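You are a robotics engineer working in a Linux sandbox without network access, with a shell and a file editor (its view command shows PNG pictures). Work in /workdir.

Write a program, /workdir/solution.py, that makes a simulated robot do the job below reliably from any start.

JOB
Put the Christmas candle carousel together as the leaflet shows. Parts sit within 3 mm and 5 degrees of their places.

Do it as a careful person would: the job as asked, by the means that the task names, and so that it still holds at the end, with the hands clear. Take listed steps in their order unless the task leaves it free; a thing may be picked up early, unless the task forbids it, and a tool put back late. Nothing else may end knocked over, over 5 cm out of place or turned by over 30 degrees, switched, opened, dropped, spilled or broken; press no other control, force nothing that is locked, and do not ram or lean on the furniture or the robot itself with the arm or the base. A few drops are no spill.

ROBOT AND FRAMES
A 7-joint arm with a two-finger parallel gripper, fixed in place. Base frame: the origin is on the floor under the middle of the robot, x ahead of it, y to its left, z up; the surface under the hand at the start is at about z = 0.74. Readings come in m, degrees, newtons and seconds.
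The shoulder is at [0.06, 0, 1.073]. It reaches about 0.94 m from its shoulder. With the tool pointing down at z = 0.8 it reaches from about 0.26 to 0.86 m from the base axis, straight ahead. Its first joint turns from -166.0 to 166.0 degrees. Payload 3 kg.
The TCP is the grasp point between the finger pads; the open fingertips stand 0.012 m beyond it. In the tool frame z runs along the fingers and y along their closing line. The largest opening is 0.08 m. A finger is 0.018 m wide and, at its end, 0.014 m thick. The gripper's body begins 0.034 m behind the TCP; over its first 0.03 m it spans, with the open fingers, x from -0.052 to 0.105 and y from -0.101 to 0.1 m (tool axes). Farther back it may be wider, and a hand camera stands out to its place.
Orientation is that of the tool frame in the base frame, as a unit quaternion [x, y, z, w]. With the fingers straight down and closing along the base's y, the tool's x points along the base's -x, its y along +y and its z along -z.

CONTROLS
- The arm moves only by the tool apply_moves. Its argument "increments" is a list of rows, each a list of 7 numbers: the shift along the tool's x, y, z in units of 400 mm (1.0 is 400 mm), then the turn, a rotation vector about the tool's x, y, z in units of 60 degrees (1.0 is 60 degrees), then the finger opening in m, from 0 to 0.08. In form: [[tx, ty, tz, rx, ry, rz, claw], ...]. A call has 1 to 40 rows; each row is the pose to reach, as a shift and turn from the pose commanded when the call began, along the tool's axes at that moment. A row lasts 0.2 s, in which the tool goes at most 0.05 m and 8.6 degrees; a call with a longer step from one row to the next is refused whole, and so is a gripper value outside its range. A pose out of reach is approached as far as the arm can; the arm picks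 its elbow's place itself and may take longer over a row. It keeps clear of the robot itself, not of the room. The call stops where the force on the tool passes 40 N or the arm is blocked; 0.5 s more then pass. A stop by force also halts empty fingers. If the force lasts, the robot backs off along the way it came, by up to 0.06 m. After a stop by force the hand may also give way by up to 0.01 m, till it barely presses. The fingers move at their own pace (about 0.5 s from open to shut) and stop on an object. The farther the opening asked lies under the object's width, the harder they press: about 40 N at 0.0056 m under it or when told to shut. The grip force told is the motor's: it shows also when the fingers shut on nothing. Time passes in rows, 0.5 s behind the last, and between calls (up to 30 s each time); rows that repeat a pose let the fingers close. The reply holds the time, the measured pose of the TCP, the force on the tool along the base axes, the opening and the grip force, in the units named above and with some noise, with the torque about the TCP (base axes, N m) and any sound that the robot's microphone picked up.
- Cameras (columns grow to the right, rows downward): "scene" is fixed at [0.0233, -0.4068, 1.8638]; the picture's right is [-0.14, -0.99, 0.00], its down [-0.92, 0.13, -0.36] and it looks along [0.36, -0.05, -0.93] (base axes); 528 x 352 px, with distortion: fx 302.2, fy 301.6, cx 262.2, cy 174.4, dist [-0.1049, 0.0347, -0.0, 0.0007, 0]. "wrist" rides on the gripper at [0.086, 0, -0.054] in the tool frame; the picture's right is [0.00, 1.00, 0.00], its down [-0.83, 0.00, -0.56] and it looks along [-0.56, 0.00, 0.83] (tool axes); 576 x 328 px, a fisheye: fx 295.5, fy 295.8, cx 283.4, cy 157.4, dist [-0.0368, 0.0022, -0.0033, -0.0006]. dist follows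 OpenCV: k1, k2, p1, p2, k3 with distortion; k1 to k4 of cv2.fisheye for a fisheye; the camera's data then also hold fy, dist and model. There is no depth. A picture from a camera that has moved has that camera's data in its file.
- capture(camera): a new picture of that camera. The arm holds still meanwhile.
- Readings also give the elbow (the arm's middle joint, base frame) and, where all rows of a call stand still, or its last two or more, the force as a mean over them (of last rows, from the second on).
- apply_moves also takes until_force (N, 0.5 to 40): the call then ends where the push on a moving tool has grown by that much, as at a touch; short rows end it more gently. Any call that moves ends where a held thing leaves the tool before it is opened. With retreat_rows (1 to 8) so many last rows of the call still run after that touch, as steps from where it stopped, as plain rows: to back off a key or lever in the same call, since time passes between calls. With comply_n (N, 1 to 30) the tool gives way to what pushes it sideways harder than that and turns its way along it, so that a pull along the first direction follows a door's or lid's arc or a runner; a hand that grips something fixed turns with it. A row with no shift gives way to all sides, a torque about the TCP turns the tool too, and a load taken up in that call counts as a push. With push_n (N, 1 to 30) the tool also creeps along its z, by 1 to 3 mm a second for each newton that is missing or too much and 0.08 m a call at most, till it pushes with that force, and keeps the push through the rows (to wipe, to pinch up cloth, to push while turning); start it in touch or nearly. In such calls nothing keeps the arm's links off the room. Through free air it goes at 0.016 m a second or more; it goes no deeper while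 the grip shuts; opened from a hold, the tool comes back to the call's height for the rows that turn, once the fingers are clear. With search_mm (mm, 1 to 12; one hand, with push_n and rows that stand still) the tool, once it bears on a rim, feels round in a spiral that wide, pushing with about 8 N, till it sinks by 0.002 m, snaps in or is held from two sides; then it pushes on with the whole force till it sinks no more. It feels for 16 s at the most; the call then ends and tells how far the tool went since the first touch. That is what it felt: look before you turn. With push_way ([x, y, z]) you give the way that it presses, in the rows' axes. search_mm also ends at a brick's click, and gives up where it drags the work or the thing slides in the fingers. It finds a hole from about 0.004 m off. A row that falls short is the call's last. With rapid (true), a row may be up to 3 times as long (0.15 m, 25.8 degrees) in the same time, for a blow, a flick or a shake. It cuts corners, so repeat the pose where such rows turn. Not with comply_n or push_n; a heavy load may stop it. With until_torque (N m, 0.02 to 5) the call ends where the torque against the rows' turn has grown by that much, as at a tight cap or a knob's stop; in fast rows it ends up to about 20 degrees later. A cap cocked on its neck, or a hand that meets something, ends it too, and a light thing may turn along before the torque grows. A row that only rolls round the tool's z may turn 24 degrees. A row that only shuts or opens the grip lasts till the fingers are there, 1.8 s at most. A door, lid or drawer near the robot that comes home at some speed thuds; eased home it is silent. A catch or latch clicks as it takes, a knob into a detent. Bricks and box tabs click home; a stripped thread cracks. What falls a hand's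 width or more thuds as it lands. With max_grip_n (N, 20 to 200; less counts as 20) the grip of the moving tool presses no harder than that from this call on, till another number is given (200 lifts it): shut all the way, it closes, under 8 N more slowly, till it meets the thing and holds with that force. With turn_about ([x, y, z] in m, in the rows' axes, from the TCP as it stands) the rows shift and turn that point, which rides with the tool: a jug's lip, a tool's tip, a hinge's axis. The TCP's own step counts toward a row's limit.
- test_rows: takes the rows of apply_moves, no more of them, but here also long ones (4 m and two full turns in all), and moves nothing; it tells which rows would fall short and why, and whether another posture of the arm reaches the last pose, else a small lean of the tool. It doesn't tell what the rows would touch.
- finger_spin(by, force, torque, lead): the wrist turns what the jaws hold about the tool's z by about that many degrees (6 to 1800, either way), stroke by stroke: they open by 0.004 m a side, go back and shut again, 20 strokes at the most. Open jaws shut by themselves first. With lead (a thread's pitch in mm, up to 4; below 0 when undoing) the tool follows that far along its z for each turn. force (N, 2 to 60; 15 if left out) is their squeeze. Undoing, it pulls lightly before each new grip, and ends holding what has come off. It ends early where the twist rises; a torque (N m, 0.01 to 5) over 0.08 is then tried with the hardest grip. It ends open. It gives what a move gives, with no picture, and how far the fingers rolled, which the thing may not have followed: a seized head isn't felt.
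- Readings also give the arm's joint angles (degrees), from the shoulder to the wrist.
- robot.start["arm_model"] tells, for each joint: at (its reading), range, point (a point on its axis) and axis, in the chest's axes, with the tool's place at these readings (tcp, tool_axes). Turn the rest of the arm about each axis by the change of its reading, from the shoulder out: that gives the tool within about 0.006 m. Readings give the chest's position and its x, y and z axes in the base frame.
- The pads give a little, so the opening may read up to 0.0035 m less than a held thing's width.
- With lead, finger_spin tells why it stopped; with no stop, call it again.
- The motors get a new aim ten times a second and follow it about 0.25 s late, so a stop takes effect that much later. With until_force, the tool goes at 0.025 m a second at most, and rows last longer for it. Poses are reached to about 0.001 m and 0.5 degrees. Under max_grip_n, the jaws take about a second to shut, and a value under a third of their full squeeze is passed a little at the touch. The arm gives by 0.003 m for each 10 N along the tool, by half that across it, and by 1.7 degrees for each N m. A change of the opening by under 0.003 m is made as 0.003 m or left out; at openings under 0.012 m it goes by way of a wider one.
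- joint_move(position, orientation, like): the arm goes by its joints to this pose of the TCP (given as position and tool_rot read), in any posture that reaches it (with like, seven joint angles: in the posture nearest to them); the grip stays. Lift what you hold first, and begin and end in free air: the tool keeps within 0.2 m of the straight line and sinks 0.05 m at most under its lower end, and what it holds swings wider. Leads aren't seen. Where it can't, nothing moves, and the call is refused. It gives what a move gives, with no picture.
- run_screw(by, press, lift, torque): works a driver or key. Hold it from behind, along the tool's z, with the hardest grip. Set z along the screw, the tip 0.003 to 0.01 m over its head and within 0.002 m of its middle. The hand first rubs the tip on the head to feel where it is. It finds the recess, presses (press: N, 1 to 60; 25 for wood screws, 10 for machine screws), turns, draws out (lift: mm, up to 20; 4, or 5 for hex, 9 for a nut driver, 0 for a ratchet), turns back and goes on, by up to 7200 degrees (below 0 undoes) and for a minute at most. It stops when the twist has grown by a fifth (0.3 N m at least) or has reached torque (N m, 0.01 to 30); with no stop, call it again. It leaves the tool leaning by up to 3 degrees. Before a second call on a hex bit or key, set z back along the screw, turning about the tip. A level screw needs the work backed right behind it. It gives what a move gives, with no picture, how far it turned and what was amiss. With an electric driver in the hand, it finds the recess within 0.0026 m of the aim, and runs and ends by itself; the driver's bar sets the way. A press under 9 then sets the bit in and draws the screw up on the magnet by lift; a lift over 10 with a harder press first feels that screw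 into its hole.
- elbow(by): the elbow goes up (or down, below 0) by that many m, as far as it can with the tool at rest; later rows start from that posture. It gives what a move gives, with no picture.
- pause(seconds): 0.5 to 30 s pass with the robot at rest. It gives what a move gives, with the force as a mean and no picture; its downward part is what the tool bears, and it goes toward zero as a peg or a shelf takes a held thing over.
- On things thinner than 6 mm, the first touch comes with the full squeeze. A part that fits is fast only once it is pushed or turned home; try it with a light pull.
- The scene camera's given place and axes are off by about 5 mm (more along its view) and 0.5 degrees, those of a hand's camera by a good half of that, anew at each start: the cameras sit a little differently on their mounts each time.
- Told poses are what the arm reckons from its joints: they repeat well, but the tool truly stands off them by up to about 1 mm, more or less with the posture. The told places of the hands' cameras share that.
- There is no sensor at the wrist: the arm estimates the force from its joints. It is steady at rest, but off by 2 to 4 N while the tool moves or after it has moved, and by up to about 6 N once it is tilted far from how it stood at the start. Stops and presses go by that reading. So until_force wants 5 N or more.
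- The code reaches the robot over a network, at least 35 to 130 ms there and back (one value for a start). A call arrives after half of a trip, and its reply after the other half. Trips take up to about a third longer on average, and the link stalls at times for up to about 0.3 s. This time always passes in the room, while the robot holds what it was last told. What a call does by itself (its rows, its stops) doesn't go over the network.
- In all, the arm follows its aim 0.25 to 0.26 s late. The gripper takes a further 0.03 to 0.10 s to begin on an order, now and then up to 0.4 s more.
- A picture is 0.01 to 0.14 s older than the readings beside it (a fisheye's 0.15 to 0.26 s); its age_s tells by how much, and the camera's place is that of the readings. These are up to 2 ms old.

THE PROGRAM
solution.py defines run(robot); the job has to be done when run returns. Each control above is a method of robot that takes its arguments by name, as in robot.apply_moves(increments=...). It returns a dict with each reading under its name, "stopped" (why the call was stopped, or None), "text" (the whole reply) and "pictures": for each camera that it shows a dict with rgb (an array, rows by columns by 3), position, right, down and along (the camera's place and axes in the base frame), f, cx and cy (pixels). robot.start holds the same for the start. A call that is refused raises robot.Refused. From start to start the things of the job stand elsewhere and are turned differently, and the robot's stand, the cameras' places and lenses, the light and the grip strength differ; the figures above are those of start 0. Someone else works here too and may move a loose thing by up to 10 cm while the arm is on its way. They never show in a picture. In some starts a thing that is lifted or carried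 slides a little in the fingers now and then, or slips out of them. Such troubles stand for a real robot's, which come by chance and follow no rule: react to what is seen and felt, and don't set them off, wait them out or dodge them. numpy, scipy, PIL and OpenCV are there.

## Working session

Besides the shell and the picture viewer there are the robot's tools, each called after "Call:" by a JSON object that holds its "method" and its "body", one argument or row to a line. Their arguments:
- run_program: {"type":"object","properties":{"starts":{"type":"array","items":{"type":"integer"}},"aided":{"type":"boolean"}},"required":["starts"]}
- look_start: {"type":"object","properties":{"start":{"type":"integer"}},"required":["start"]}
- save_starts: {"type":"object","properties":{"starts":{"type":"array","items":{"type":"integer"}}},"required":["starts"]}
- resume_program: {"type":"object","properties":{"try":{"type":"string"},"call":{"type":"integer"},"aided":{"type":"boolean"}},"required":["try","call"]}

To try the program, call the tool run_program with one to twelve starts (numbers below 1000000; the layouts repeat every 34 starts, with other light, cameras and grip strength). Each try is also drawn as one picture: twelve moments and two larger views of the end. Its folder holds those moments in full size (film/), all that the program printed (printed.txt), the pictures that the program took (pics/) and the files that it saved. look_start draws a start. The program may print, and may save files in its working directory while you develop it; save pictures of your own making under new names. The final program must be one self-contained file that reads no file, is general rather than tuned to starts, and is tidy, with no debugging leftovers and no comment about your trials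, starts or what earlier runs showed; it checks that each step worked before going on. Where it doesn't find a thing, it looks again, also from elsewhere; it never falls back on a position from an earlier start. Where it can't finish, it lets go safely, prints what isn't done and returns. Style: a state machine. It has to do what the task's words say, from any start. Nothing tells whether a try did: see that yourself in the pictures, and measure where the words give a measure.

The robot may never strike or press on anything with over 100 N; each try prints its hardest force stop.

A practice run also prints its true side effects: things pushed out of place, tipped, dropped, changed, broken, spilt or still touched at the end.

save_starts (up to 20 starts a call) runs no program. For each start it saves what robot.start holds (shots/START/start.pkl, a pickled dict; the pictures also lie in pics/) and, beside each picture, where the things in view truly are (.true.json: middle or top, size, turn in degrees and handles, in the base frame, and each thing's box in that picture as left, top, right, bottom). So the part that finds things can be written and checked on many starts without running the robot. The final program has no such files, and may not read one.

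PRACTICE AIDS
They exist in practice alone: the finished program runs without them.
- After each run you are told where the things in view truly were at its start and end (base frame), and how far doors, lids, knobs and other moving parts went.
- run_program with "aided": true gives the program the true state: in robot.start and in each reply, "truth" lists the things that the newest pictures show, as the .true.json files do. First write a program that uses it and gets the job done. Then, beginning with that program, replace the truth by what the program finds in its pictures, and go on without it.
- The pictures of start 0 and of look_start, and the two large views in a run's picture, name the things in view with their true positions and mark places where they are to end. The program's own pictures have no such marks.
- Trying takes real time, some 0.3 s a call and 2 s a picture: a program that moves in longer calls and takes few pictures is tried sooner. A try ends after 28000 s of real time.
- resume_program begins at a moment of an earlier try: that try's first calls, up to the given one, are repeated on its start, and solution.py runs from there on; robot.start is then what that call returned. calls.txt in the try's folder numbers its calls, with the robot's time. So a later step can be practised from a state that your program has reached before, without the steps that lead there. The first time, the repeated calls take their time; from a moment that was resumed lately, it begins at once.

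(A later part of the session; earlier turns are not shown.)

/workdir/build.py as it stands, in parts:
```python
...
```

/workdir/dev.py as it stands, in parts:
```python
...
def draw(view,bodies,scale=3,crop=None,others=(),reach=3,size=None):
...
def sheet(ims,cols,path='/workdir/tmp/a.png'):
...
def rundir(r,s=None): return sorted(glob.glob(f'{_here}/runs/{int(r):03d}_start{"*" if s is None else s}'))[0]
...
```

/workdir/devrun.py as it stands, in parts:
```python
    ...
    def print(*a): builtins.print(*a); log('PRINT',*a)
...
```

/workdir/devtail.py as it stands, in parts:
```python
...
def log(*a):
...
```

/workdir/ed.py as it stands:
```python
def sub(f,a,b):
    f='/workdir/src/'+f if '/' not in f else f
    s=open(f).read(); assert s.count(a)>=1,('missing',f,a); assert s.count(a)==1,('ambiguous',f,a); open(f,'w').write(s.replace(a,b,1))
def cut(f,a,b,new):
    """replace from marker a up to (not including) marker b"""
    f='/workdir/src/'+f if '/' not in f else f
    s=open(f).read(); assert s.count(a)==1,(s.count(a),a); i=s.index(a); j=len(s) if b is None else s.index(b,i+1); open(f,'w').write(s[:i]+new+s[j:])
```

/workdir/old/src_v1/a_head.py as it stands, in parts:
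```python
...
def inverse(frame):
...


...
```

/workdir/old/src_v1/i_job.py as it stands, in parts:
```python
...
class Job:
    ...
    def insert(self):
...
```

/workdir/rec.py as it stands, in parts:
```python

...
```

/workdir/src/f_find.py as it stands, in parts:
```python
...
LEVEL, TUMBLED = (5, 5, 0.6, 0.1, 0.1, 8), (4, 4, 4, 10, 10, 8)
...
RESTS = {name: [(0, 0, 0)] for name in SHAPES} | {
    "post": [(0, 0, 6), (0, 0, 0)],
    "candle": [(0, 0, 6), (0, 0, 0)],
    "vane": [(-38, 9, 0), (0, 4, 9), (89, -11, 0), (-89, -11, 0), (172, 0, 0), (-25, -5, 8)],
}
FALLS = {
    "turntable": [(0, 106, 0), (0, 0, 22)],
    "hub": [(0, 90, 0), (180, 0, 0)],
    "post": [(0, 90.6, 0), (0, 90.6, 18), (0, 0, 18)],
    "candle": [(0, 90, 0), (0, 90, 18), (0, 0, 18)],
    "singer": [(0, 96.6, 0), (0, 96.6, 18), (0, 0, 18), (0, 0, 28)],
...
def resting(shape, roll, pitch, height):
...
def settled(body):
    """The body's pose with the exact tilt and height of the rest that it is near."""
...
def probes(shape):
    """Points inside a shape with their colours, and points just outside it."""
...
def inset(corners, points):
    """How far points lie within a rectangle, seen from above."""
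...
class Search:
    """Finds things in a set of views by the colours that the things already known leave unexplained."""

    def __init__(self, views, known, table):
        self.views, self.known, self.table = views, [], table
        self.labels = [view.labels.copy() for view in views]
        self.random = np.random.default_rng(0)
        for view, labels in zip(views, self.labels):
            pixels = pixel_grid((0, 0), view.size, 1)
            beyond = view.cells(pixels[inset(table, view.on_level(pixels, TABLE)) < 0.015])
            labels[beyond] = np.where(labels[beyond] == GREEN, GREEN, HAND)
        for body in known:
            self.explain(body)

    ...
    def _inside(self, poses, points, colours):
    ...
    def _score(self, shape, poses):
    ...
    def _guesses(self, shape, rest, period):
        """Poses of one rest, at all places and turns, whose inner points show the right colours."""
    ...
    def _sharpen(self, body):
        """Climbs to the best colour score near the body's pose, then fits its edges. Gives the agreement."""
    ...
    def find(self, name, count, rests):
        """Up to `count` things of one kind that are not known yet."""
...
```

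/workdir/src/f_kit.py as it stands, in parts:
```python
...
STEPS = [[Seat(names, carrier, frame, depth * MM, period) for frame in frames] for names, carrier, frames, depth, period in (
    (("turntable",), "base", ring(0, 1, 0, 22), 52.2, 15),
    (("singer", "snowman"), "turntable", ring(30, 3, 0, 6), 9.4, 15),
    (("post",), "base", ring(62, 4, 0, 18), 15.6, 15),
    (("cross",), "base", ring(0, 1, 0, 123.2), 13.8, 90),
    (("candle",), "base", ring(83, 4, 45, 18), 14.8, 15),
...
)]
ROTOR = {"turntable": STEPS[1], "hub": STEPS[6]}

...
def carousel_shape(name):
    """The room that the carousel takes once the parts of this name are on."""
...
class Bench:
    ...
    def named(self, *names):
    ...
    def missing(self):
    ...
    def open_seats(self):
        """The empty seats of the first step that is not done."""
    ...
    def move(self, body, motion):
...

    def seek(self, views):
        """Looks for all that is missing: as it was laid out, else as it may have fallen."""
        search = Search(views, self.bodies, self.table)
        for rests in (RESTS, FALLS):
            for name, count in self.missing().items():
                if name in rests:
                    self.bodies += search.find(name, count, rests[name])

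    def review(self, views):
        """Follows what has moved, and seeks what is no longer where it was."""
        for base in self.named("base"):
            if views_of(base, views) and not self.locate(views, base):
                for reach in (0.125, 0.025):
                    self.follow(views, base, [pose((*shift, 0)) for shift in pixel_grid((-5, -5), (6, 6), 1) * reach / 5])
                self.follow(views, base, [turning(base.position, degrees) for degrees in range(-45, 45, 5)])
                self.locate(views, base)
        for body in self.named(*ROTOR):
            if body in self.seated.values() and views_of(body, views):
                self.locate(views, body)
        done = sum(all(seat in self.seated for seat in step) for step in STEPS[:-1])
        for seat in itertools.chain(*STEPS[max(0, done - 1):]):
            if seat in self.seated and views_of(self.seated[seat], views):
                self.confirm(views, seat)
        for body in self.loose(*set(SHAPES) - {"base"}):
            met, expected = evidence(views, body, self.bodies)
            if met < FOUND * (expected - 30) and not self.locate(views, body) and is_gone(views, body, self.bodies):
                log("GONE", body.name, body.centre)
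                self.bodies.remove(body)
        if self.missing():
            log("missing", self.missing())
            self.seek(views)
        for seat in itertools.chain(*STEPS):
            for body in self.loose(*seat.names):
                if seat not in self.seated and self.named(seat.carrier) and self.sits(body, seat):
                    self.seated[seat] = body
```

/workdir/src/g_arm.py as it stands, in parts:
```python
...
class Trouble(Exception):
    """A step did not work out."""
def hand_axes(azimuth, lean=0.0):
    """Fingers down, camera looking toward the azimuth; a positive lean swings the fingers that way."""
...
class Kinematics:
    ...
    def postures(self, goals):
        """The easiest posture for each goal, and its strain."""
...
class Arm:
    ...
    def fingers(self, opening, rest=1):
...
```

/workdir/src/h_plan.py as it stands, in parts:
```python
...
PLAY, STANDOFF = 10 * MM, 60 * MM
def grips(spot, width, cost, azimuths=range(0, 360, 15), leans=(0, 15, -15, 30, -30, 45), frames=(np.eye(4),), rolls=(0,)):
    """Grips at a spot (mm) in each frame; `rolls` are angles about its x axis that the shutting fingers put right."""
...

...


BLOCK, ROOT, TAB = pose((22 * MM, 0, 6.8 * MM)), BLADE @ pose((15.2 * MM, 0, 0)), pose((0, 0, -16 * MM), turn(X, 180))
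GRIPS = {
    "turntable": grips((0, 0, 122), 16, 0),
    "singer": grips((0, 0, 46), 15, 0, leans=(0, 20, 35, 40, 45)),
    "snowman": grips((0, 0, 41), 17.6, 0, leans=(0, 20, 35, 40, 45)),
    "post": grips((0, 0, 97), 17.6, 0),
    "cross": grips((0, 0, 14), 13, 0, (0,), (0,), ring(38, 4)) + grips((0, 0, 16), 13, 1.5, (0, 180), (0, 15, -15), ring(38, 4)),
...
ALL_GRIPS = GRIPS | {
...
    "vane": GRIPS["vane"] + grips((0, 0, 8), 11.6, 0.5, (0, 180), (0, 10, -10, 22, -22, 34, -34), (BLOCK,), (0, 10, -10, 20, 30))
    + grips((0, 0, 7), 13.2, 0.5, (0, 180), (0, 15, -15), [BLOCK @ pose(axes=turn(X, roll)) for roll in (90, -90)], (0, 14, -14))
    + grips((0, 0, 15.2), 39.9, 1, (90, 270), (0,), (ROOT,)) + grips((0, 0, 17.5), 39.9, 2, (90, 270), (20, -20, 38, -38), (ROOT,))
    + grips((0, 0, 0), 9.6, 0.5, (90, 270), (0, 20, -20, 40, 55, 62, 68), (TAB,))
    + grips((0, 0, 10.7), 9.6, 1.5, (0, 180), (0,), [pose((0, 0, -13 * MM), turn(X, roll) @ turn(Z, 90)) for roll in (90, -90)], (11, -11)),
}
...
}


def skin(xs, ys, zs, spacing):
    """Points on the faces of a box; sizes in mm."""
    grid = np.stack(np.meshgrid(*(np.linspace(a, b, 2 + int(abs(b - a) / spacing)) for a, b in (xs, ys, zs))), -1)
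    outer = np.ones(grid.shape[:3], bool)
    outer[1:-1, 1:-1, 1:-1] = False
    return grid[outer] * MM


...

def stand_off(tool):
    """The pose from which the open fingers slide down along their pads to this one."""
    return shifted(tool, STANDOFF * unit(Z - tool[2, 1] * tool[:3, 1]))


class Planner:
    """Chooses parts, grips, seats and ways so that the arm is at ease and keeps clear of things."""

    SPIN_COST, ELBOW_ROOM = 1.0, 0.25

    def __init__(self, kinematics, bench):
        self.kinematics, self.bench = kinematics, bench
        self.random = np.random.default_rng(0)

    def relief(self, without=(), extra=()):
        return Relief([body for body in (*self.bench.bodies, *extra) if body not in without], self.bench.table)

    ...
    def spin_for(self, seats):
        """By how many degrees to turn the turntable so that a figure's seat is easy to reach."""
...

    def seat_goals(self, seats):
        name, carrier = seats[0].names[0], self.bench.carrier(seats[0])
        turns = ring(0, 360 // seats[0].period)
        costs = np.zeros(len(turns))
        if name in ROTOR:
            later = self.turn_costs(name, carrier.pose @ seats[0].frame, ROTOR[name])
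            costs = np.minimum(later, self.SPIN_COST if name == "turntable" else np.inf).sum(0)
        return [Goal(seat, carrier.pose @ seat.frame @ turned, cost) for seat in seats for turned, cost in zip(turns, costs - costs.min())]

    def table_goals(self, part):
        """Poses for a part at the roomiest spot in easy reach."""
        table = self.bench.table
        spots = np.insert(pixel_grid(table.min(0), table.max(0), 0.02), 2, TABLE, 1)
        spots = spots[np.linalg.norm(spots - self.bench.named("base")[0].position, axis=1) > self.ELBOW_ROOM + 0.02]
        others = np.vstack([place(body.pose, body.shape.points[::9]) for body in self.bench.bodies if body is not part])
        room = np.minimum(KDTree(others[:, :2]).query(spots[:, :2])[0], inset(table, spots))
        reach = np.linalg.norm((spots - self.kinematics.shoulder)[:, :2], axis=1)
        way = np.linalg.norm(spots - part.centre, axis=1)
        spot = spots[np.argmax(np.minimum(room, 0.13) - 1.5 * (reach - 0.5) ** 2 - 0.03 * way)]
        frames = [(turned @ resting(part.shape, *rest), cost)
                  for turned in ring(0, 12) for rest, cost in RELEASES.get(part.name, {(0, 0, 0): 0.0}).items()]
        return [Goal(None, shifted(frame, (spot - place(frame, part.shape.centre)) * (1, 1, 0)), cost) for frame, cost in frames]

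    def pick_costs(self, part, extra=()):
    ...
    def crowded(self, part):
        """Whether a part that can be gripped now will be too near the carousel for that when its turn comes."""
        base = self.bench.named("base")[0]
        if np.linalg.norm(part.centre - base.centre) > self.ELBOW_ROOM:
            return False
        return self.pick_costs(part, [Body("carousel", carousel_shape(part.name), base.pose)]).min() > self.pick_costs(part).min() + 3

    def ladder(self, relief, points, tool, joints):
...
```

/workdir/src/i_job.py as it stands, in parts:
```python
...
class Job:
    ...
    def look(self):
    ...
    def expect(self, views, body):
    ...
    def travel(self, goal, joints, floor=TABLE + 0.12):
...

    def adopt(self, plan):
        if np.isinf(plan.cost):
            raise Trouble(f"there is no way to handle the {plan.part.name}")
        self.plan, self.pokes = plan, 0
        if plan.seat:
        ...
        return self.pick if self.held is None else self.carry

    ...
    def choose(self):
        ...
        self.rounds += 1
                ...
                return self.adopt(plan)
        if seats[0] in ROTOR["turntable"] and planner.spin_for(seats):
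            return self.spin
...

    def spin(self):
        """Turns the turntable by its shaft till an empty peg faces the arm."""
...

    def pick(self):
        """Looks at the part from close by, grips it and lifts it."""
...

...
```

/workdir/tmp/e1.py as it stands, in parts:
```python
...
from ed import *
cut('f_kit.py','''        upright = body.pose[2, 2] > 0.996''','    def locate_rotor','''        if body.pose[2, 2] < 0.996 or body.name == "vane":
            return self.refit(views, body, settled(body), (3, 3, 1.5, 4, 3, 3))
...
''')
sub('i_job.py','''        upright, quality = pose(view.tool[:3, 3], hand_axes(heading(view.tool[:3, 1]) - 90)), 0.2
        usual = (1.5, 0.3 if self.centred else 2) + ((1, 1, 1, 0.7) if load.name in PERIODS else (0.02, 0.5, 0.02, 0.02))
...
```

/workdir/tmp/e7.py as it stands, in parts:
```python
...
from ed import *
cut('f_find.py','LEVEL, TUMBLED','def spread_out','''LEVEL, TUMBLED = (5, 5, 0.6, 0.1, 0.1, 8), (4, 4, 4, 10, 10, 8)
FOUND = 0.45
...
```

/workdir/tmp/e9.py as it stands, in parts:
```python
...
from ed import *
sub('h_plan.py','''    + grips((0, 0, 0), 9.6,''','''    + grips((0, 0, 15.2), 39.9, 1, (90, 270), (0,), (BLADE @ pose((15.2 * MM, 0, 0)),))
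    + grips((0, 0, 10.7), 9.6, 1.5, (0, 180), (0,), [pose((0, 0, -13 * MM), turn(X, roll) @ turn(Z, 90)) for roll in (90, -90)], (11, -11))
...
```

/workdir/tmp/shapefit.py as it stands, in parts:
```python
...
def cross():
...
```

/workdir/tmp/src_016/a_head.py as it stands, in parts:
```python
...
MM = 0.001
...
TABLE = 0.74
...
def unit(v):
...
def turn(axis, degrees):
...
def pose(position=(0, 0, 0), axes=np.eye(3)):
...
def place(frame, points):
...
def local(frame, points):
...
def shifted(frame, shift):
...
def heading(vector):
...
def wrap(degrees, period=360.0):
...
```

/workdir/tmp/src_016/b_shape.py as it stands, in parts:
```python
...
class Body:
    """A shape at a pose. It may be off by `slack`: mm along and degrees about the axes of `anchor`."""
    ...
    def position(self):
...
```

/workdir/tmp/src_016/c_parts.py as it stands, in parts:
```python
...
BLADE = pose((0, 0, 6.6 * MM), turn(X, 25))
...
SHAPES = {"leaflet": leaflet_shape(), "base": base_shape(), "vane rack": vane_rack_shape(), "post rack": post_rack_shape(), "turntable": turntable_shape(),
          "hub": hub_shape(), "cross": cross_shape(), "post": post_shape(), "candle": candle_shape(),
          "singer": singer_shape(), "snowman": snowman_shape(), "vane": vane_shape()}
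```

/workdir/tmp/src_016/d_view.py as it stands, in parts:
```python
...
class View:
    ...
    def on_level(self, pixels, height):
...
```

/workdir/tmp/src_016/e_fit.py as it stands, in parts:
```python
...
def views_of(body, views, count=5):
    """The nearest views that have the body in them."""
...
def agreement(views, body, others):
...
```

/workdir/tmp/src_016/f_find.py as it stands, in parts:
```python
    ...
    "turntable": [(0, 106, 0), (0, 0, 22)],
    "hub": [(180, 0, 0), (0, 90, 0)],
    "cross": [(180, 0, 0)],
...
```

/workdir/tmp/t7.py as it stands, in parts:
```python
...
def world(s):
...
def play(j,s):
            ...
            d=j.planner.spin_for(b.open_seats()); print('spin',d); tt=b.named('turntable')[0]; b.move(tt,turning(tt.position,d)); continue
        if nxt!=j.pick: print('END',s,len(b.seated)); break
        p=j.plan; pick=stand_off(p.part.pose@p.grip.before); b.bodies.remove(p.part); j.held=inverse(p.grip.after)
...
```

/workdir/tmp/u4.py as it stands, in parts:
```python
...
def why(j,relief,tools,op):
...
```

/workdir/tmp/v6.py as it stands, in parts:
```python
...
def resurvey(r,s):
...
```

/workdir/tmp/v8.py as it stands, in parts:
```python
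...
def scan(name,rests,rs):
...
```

```bash
cd /workdir && python3 - <<'E'
from ed import *
cut('h_plan.py','''    "turntable": GRIPS["turntable"] +''','''    "vane": GRIPS["vane"] +''','''    "turntable": GRIPS["turntable"] + grips((0, 0, 75), 16, 1, (0, 15, -15), (50, 56, 62, 106)),
    "singer": GRIPS["singer"] + grips((0, 0, 46), 15, 1, leans=(-15, -30)) + lying_grips(9, 46, 15),
    "snowman": GRIPS["snowman"] + grips((0, 0, 41), 17.6, 1, leans=(-15, -30)) + lying_grips(7.5, 41, 17.6),
    "post": GRIPS["post"] + lying_grips(7.5, 97, 17.6),
    "candle": GRIPS["candle"] + lying_grips(9.5, 58, 13.6),
    "hub": GRIPS["hub"] + grips((0, 0, 22), 53.8, 1, leans=(35, -55))
    + grips((0, 0, -1), 53.8, 1, (0, 180), (35, -55), (pose(axes=turn(X, 180)),)),
''')
sub('h_plan.py','''BLOCK, ROOT, TAB =''','''def lying_grips(rise, height, width):
    """Grips for a round part that lies with its x axis downward, `rise` mm above its middle line."""
    return grips((-rise, 0, height), width, 1, (0,), (35, 45, 55, 70, 90)) + grips((rise, 0, height), width, 1, (180,), (-55, -65, -90, -110))


BLOCK, ROOT, TAB =''')
cut('h_plan.py','RELEASES = {','def skin','''RELEASES = {"cross": {(0, 0, 0): 0}} | {name: {(0, 0, 0): 0, falls[0]: 20} for name, falls in FALLS.items()} | {
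    "vane": {(-25, 12, 1): 0, (-18, 12, 1): 0.3, (-50, 12, 1): 1, (-8, 10, 1): 1.5, (20, 12, 1): 2, (38, 14, 1): 3,
             (-70, 17, 1): 2, (-82, 19, 1): 3.5, (-90, 12, 1): 6, (172, 0, 1): 20},
}


''')
sub('f_find.py','"hub": [(180, 0, 0), (0, 90, 0)]','"hub": [(0, 90, 0), (180, 0, 0)]')
E
cat > tmp/v9.py <<'E'
from v8 import *
scan('vane',[(172,0,0)],(0.45,0.7))
for n in ('post','candle','singer','snowman','turntable'): scan(n,FALLS[n][:1],(0.45,0.75))
scan('hub',FALLS['hub'],(0.55,))
E
python3 tmp/v9.py; python3 - <<'E'
import sys; sys.path.insert(0,'/workdir'); sys.path.insert(0,'/workdir/tmp')
from v6 import *
j,views=resurvey(16,14)
for l in open(rundir(16,14)+'/notes.txt'):
    if 'singer' in l and ('PLAN' in l or 'PRINT' in l or 'miss' in l): print(l[:100].strip())
print(j.bench.table)
E
```

```text
vane (172, 0, 0) 0.45 12.5 w10 r-90 | 11.6 w10 r-90 | 12.1 w10 r-90 | 10.7 w10 r-90 | 10.1 w10 r-90 | 10.1 w10 r-90 2
vane (172, 0, 0) 0.7 11.5 w10 r-90 | 10.8 w10 r-90 | 10.6 w10 r-90 | 10.2 w10 r-90 | 20.5 w10 r172 | 10.7 w10 r-90 2
post (0, 90.6, 0) 0.45  2.8 w18 r0 |  2.8 w18 r0 |  3.7 w18 r0 |  6.9 w18 r0 |  4.8 w18 r0 |  3.1 w18 r0 2
post (0, 90.6, 0) 0.75 27.8 w18 r-180 | 27.7 w18 r-180 |  3.1 w18 r0 |  4.2 w18 r0 |  3.8 w18 r0 |  5.3 w18 r0 2
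candle (0, 90, 0) 0.45  2.8 w14 r0 |  2.8 w14 r0 |  3.8 w14 r0 |  8.4 w14 r0 |  4.8 w14 r0 |  3.1 w14 r0 2
candle (0, 90, 0) 0.75 27.7 w14 r-60 | 27.7 w14 r-60 |  3.1 w14 r0 |  4.1 w14 r0 |  3.7 w14 r0 |  4.7 w14 r0 2
singer (0, 96.6, 0) 0.45  3.3 w15 r0 |  3.4 w15 r0 |  4.3 w15 r0 |  9.5 w15 r0 |  5.5 w15 r0 |  3.6 w15 r0 2
singer (0, 96.6, 0) 0.75 27.8 w15 r-180 | 27.7 w15 r-180 |  3.7 w15 r0 |  5.4 w15 r0 |  4.5 w15 r0 |  6.0 w15 r0 2
snowman (0, 96.8, 0) 0.45  4.0 w18 r0 |  4.1 w18 r0 |  5.0 w18 r0 |  9.9 w18 r0 |  6.2 w18 r0 |  4.4 w18 r0 2
snowman (0, 96.8, 0) 0.75 27.8 w18 r180 | 27.7 w18 r180 |  4.5 w18 r0 |  5.4 w18 r0 |  5.2 w18 r0 |  5.9 w18 r0 2
turntable (0, 106, 0) 0.45  3.4 w16 r0 |  3.5 w16 r0 |  4.5 w16 r0 |  7.9 w16 r0 |  5.6 w16 r0 |  3.8 w16 r0 3
turntable (0, 106, 0) 0.75 30.2 w16 r180 | 30.3 w16 r180 |  4.0 w16 r0 |  5.2 w16 r0 |  4.8 w16 r0 |  5.0 w16 r0 2
hub (0, 90, 0) 0.55  1.3 w54 r0 |  1.4 w54 r0 |  2.3 w54 r0 |  7.0 w54 r0 |  4.5 w54 r0 |  1.7 w54 r0 2
hub (180, 0, 0) 0.55 27.1 w54 r120 | 23.9 w54 r120 | 22.6 w54 r120 | 22.3 w54 r120 | 24.2 w54 r120 | 23.5 w54 r120 2
59 missing {'singer': 1, 'vane': 1}
92 PLAN singer [0.537 -0.024 0.769] 2.09 seat [0.00 0.00 46.00] lean 40.00 roll 0.00 [-10 30 3 111 1
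164 PLAN singer [0.541 0.071 0.770] 2.00 seat [0.00 0.00 46.00] lean 40.00 roll 0.00 [-5 28 6 115 21
[[-0.22   0.71 ]
 [ 0.775 -0.285]
 [ 1.315  0.255]
 [ 0.32   1.25 ]]<sys>:0: UserWarning: Gimbal lock detected. Setting third angle to zero since it is not possible to uniquely determine all angles.
```

```bash
cd /workdir && cat > tmp/w1.py <<'E'
import sys; sys.path.insert(0,'/workdir'); sys.path.insert(0,'/workdir/tmp')
from v6 import *
j,views=resurvey(16,14)
b=Body('singer',SHAPES['singer'],pose((0.537,-0.024,0.74)),LEVEL)
S=Search(views,j.bench.bodies,j.bench.table)
print('score',S._score(b.shape,b.pose[None]),S._inside(b.pose[None],*probes(b.shape)[:2]),inset(j.bench.table,b.position))
g=S._guesses(b.shape,resting(b.shape,0,0,0),0); print(len(g),np.linalg.norm(g[:,:2,3]-b.position[:2],axis=1).min(initial=9))
print([round(float(agreement([v],b,j.bench.bodies)),2) for v in views_of(b,views)], S._sharpen(b), b.position)
sheet([draw(v,[b],scale=1,others=j.bench.bodies) for v in views_of(b,views)[:4]],2)
E
python3 tmp/w1.py
```

```text
score [1.0306] [0.5056] 0.016263343856652235
0 9.0
[0.84, 0.0, 0.81, 0.0] 0.9300834026047524 [ 0.5368 -0.024   0.7385]
```

View /workdir/tmp/a.png

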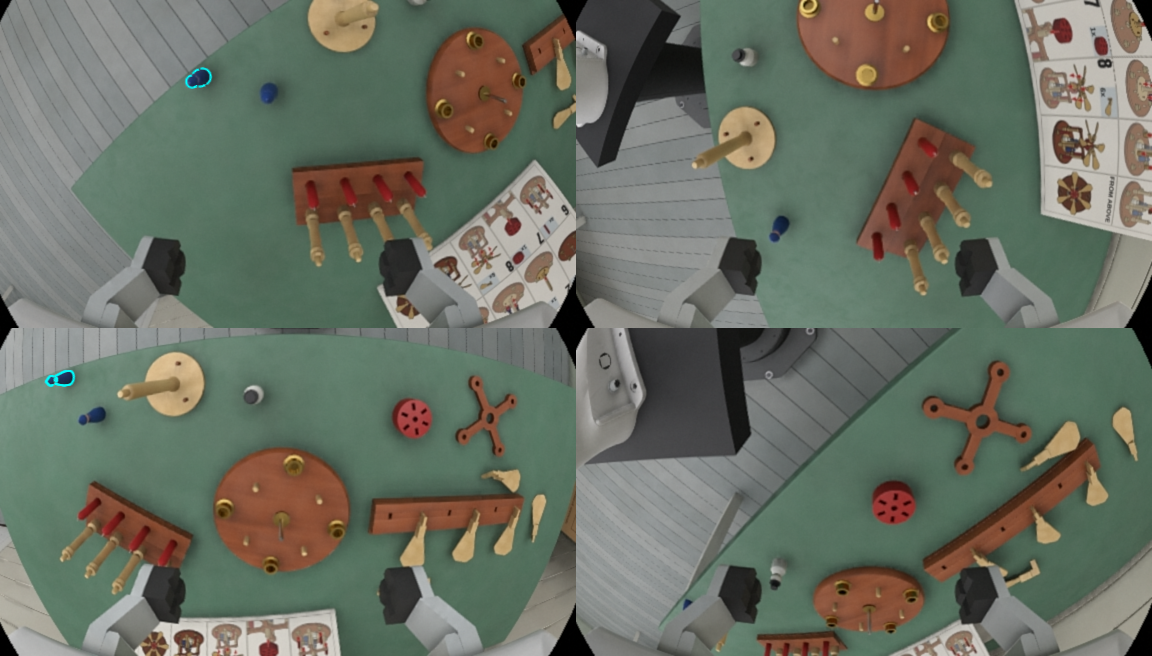

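```bash
cd /workdir && python3 - <<'E'
from ed import *
sub('f_find.py','    def __init__(self, views, known, table):','    def __init__(self, views, known, table, rim):')
sub('f_find.py','view.on_level(pixels, TABLE)) < 0.015])','view.on_level(pixels, TABLE)) < rim])')
cut('f_kit.py','    def seek(','    def review(','''    def seek(self, views):
        """Looks for all that is missing: as it was laid out, then also on the table's very rim, then as it may have fallen."""
        for rim, kinds in ((0.015, [RESTS]), (-0.01, [RESTS, FALLS])):
            search = Search(views, self.bodies, self.table, rim) if self.missing() else None
            for rests in kinds:
                for name, count in self.missing().items():
                    if name in rests:
                        self.bodies += search.find(name, count, rests[name])

''')
sub('f_kit.py','''        if self.missing():
            log("missing", self.missing())
            self.seek(views)
''','''        log("missing", self.missing()) if self.missing() else 0
        self.seek(views)
''')
sub('h_plan.py','SPIN_COST, ELBOW_ROOM = 1.0, 0.25','SPIN_COST, ELBOW_ROOM, BASE_REACH = 1.0, 0.25, 0.712')
sub('h_plan.py','''    def seat_goals(''','''    def base_shift(self):
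        """The roomiest shift that brings the base's farthest candle within reach; zero if there is no need."""
        base = self.bench.named("base")[0]
        inward = (self.kinematics.shoulder - base.position) * (1, 1, 0)
        excess = np.linalg.norm(inward) - self.BASE_REACH
        if excess < 0 or all(seat in self.bench.seated for seat in CUPS):
            return np.zeros(3)
        fixed = self.bench.named("leaflet", "vane rack", "post rack")
        shifts = [(excess + 0.012) * (unit(inward) + side * np.cross(Z, unit(inward))) for side in (0, 0.25, -0.25, 0.5, -0.5)]
        return max(shifts, key=lambda shift: min([0.125] + [clearance(body, base.position + shift) for body in fixed]))

    def seat_goals(''')
sub('h_plan.py','''        """Whether a part that can be gripped now will be too near the carousel for that when its turn comes."""
        base = self.bench.named("base")[0]
        if np.linalg.norm(part.centre - base.centre) > self.ELBOW_ROOM:
            return False
        return self.pick_costs(part, [Body("carousel", carousel_shape(part.name), base.pose)]).min() > self.pick_costs(part).min() + 3
''','''        """Whether a part lies in the base's way, or will be too near the carousel to be gripped when its turn comes."""
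        shift = self.base_shift()
        carousel = Body("carousel", carousel_shape(part.name), shifted(self.bench.named("base")[0].pose, shift))
        if np.linalg.norm(part.centre - carousel.position) > self.ELBOW_ROOM:
            return False
        return (shift.any() and clearance(part, carousel.position) < 0.115
                or self.pick_costs(part, [carousel]).min() > self.pick_costs(part).min() + 3)
''')
sub('h_plan.py','''def stand_off(''','''def clearance(body, point):
    """How far a body is from a point, seen from above."""
    return np.linalg.norm((place(body.pose, body.shape.points) - point)[:, :2], axis=1).min()


def stand_off(''')
sub('h_plan.py','''spots - self.bench.named("base")[0].position, axis=1)''','''spots - self.bench.named("base")[0].position - self.base_shift(), axis=1)''')
sub('f_kit.py','''ROTOR = {"turntable": STEPS[1], "hub": STEPS[6]}''','''CUPS, ROTOR = STEPS[4], {"turntable": STEPS[1], "hub": STEPS[6]}''')
sub('i_job.py','''        if seats[0] in ROTOR["turntable"] and''','''        if planner.base_shift().any() and self.troubles < 4:
            return self.pull
        if seats[0] in ROTOR["turntable"] and''')
cut('i_job.py','    def spin(self)','    def pick(self)','''    def pull(self):
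        """Draws the base nearer by an empty candle cup."""
        base, shoulder = self.bench.named("base")[0], self.arm.kinematics.shoulder
        cups = [seat.frame for seat in CUPS if seat not in self.bench.seated]
        cup = min(cups, key=lambda frame: np.linalg.norm((base.pose @ frame)[:3, 3] - shoulder))
        log("PULL", self.planner.base_shift() / MM)
        return self.shove(base, cup @ pose(0.018 * Z, hand_axes(180)), [pose(self.planner.base_shift() @ base.pose[:3, :3])])

    def spin(self):
        """Turns the turntable by its shaft till an empty peg faces the arm."""
        turntable, degrees = self.bench.named("turntable")[0], self.planner.spin_for(self.bench.open_seats())
        outward = heading(-local(turntable.pose, self.arm.kinematics.shoulder))
        log("SPIN", degrees)
        return self.shove(turntable, pose(0.128 * Z, hand_axes(outward + 45 - degrees / 2)),
                          [pose(axes=turn(Z, share * degrees)) for share in (0.5, 1)])

''')
sub('i_job.py','''    def adopt(self''','''    def shove(self, body, grip, motions):
        """Grips a thing where it stands and takes it, with all that is on it, through some motions; all in its own frame."""
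        above = stand_off(body.pose @ grip)
        self.arm.fingers(0.04)
        self.travel(above, self.arm.kinematics.postures([above])[0][0])
        self.expect([self.look()], body)
        self.arm.move(body.pose @ grip, until_force=10)
        self.arm.fingers(0.014, 4)
        if self.arm.opening > 0.026:
            raise Trouble(f"the fingers missed the {body.name}")
        self.arm.move(*(body.pose @ motion @ grip for motion in motions), step=0.006)
        self.arm.fingers(0.034, 3)
        self.arm.move(stand_off(self.arm.aim), step=0.015)
        self.bench.move(body, body.pose @ motions[-1] @ inverse(body.pose))
        self.expect([self.look()], body)
        return self.choose

    def adopt(self''')
E
timeout 500 python3 tmp/t7.py 25 2>&1 | head -5; sed -n 1,20p tmp/t7.py | grep -n "spin" | cut -c1-80
```

```text
PLAN vane [0.578 0.321 0.748] 1.06 TABLE [15.20 -6.42 20.38] lean 24.97 roll 0.00 [30 37 3 100 7 57 -12] [78 39 2 95 4 57 -73]
END 25 0
13:        if nxt==j.spin:
14:            d=j.planner.spin_for(b.open_seats()); print('spin',d); tt=b.named
```

```bash
cd /workdir && python3 - <<'E'
from ed import *
sub('/workdir/tmp/t7.py',"""        if nxt!=j.pick""","""        if nxt==j.pull: d=j.planner.base_shift(); print('pull',d); b.move(b.named('base')[0],pose(d)); continue
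        if nxt!=j.pick""")
E
timeout 500 python3 tmp/t7.py 25 2>&1 | cut -c1-60 | grep -v "^PLAN.* [0-3]\.[0-9]* seat"; python3 build.py; rm -f STOP; df -h /workdir | tail -1
```

```text
PLAN vane [0.578 0.321 0.748] 1.06 TABLE [15.20 -6.42 20.38]
pull [-0.0623 -0.0383  0.    ]
spin -120.0
PLAN singer [0.911 -0.018 0.770] 4.41 seat [0.00 0.00 46.00]
PLAN vane [0.408 0.657 0.764] 1.46 TABLE [15.20 -6.42 20.38]
PLAN vane [0.485 0.580 0.764] 2.38 TABLE [15.20 -7.40 22.46]
PLAN vane [0.557 0.648 0.750] 3.33 TABLE [15.20 -7.40 22.46]
END 25 FAIL there is no way to handle the vane
1919 lines
/dev/vda        252G  2.4G   79G   3% /
```

```bash
cd /workdir && cat > tmp/w2.py <<'E'
import sys; sys.path.insert(0,'/workdir'); sys.path.insert(0,'/workdir/tmp')
from t7 import *
from u4 import why
j=world(25); k=j.arm.kinematics
rs=np.arange(0.78,1.0,0.005)
for az,leans in ((0,(0,15,30,40,50)),(180,(-15,-30))):
  for lean in leans:
    st=k.postures([pose((0.06+r,0,0.758),hand_axes(az,lean)) for r in rs])[1]; print(az,lean,rs[np.isfinite(st)].max().round(3),rs[st<1].max().round(3))
p=max(j.bench.named('vane'),key=lambda b:np.linalg.norm(b.centre-k.shoulder))
print([np.linalg.norm((place(p.pose,(x*MM,0,0))-k.shoulder)[:2]).round(3) for x in (0,22,47,82)],wrap(heading(p.pose[:3,0])-heading(p.centre-k.shoulder)))
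before,after,w,pr=map(np.array,zip(*ALL_GRIPS['vane'])); why(j,j.planner.relief([p]),settled(p)@before,w+PLAY)
E
python3 tmp/w2.py; python3 tmp/t7.py 25 | tail -12 | cut -c1-150
```

```text
0 0 0.795 0.795
0 15 0.845 0.84
0 30 0.875 0.87
0 40 0.885 0.88
0 50 0.89 0.875
180 -15 0.84 0.84
180 -30 0.875 0.87
[np.float64(0.935), np.float64(0.915), np.float64(0.892), np.float64(0.86)] 157.71063690871472
n 186 down 150 fing 63 hand 66 both 60 ik 0 ik2 0 free+ik 0 +ik2 0 all 0
PLAN candle [0.752 0.119 0.781] 1.04 seat [0.00 0.00 55.00] lean 14.98 roll 0.00 [8 51 1 70 3 74 -166] [28 23 2 124 4 18 -12]
PLAN candle [0.715 0.153 0.782] 3.32 seat [0.00 0.00 55.00] lean -0.00 roll 0.00 [13 36 0 99 -0 45 -0] [30 58 4 58 -3 64 -185]
PLAN hub [0.562 0.227 0.751] 0.09 seat [0.00 0.00 17.00] lean -0.00 roll 0.00 [24 25 0 127 -0 28 -8] [32 32 -0 87 -0 61 23]
PLAN vane [0.175 0.645 0.747] 1.26 seat [22.00 0.00 13.80] lean 9.99 roll 14.00 [95 42 -8 96 -20 54 38] [33 32 -3 86 -8 56 56]
PLAN vane [0.462 0.303 0.749] 2.19 seat [22.00 0.00 13.80] lean -9.99 roll 19.00 [58 18 -16 140 -48 30 -4] [38 24 -2 99 -10 53 -117]
PLAN vane [0.408 0.657 0.764] 1.46 TABLE [15.20 -6.42 20.38] lean -24.97 roll 0.00 [49 46 11 87 24 49 87] [54 22 -0 125 -2 44 85]
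PLAN vane [0.375 0.425 0.747] 1.79 seat [22.00 0.00 15.80] lean -0.00 roll 14.00 [72 23 -10 129 -30 43 25] [35 34 0 80 -0 66 -64]
PLAN vane [0.485 0.580 0.764] 2.38 TABLE [15.20 -7.40 22.46] lean 4.99 roll 0.00 [50 42 2 89 5 52 -85] [56 28 -1 114 -2 61 -35]
PLAN vane [0.375 0.425 0.747] 1.62 seat [22.00 0.00 15.80] lean -0.00 roll 14.00 [60 34 -1 108 -5 64 60] [26 24 6 97 -3 59 -186]
PLAN vane [0.557 0.648 0.750] 3.33 TABLE [15.20 -7.40 22.46] lean -62.89 roll 0.00 [54 58 -1 72 -2 23 -155] [59 38 -3 99 -10 81 5]
PLAN vane [0.375 0.425 0.747] 2.46 seat [22.00 0.00 13.80] lean 9.99 roll 14.00 [30 23 16 148 -12 -13 -99] [32 33 0 86 1 52 -7]
END 25 FAIL there is no way to handle the vane
```

```bash
cd /workdir && python3 - <<'E'
from ed import *
sub('h_plan.py','''    + grips((0, 0, 0), 9.6, 0.5''','''    + grips((0, 0, 8.5), 34, 3, (0, 180), (0, 18, -18, 30, -30, 40, -40, 50), (BLADE @ pose((63 * MM, 0, 0), turn(X, 13)),))
    + grips((0, 0, 0), 9.6, 0.5''')
E
python3 tmp/t7.py 25 | tail -3 | cut -c1-150; python3 build.py
```

```text
PLAN vane [0.408 0.821 0.750] 5.43 TABLE [63.00 -5.23 13.30] lean -23.18 roll 0.00 [75 72 -13 55 -17 20 -136] [62 45 -3 89 -9 88 5]
PLAN vane [0.375 0.425 0.747] 2.39 seat [22.00 0.00 15.80] lean -0.00 roll 14.00 [72 23 -10 129 -30 43 25] [51 31 -27 90 15 63 101]
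END 25 20
1920 lines
```

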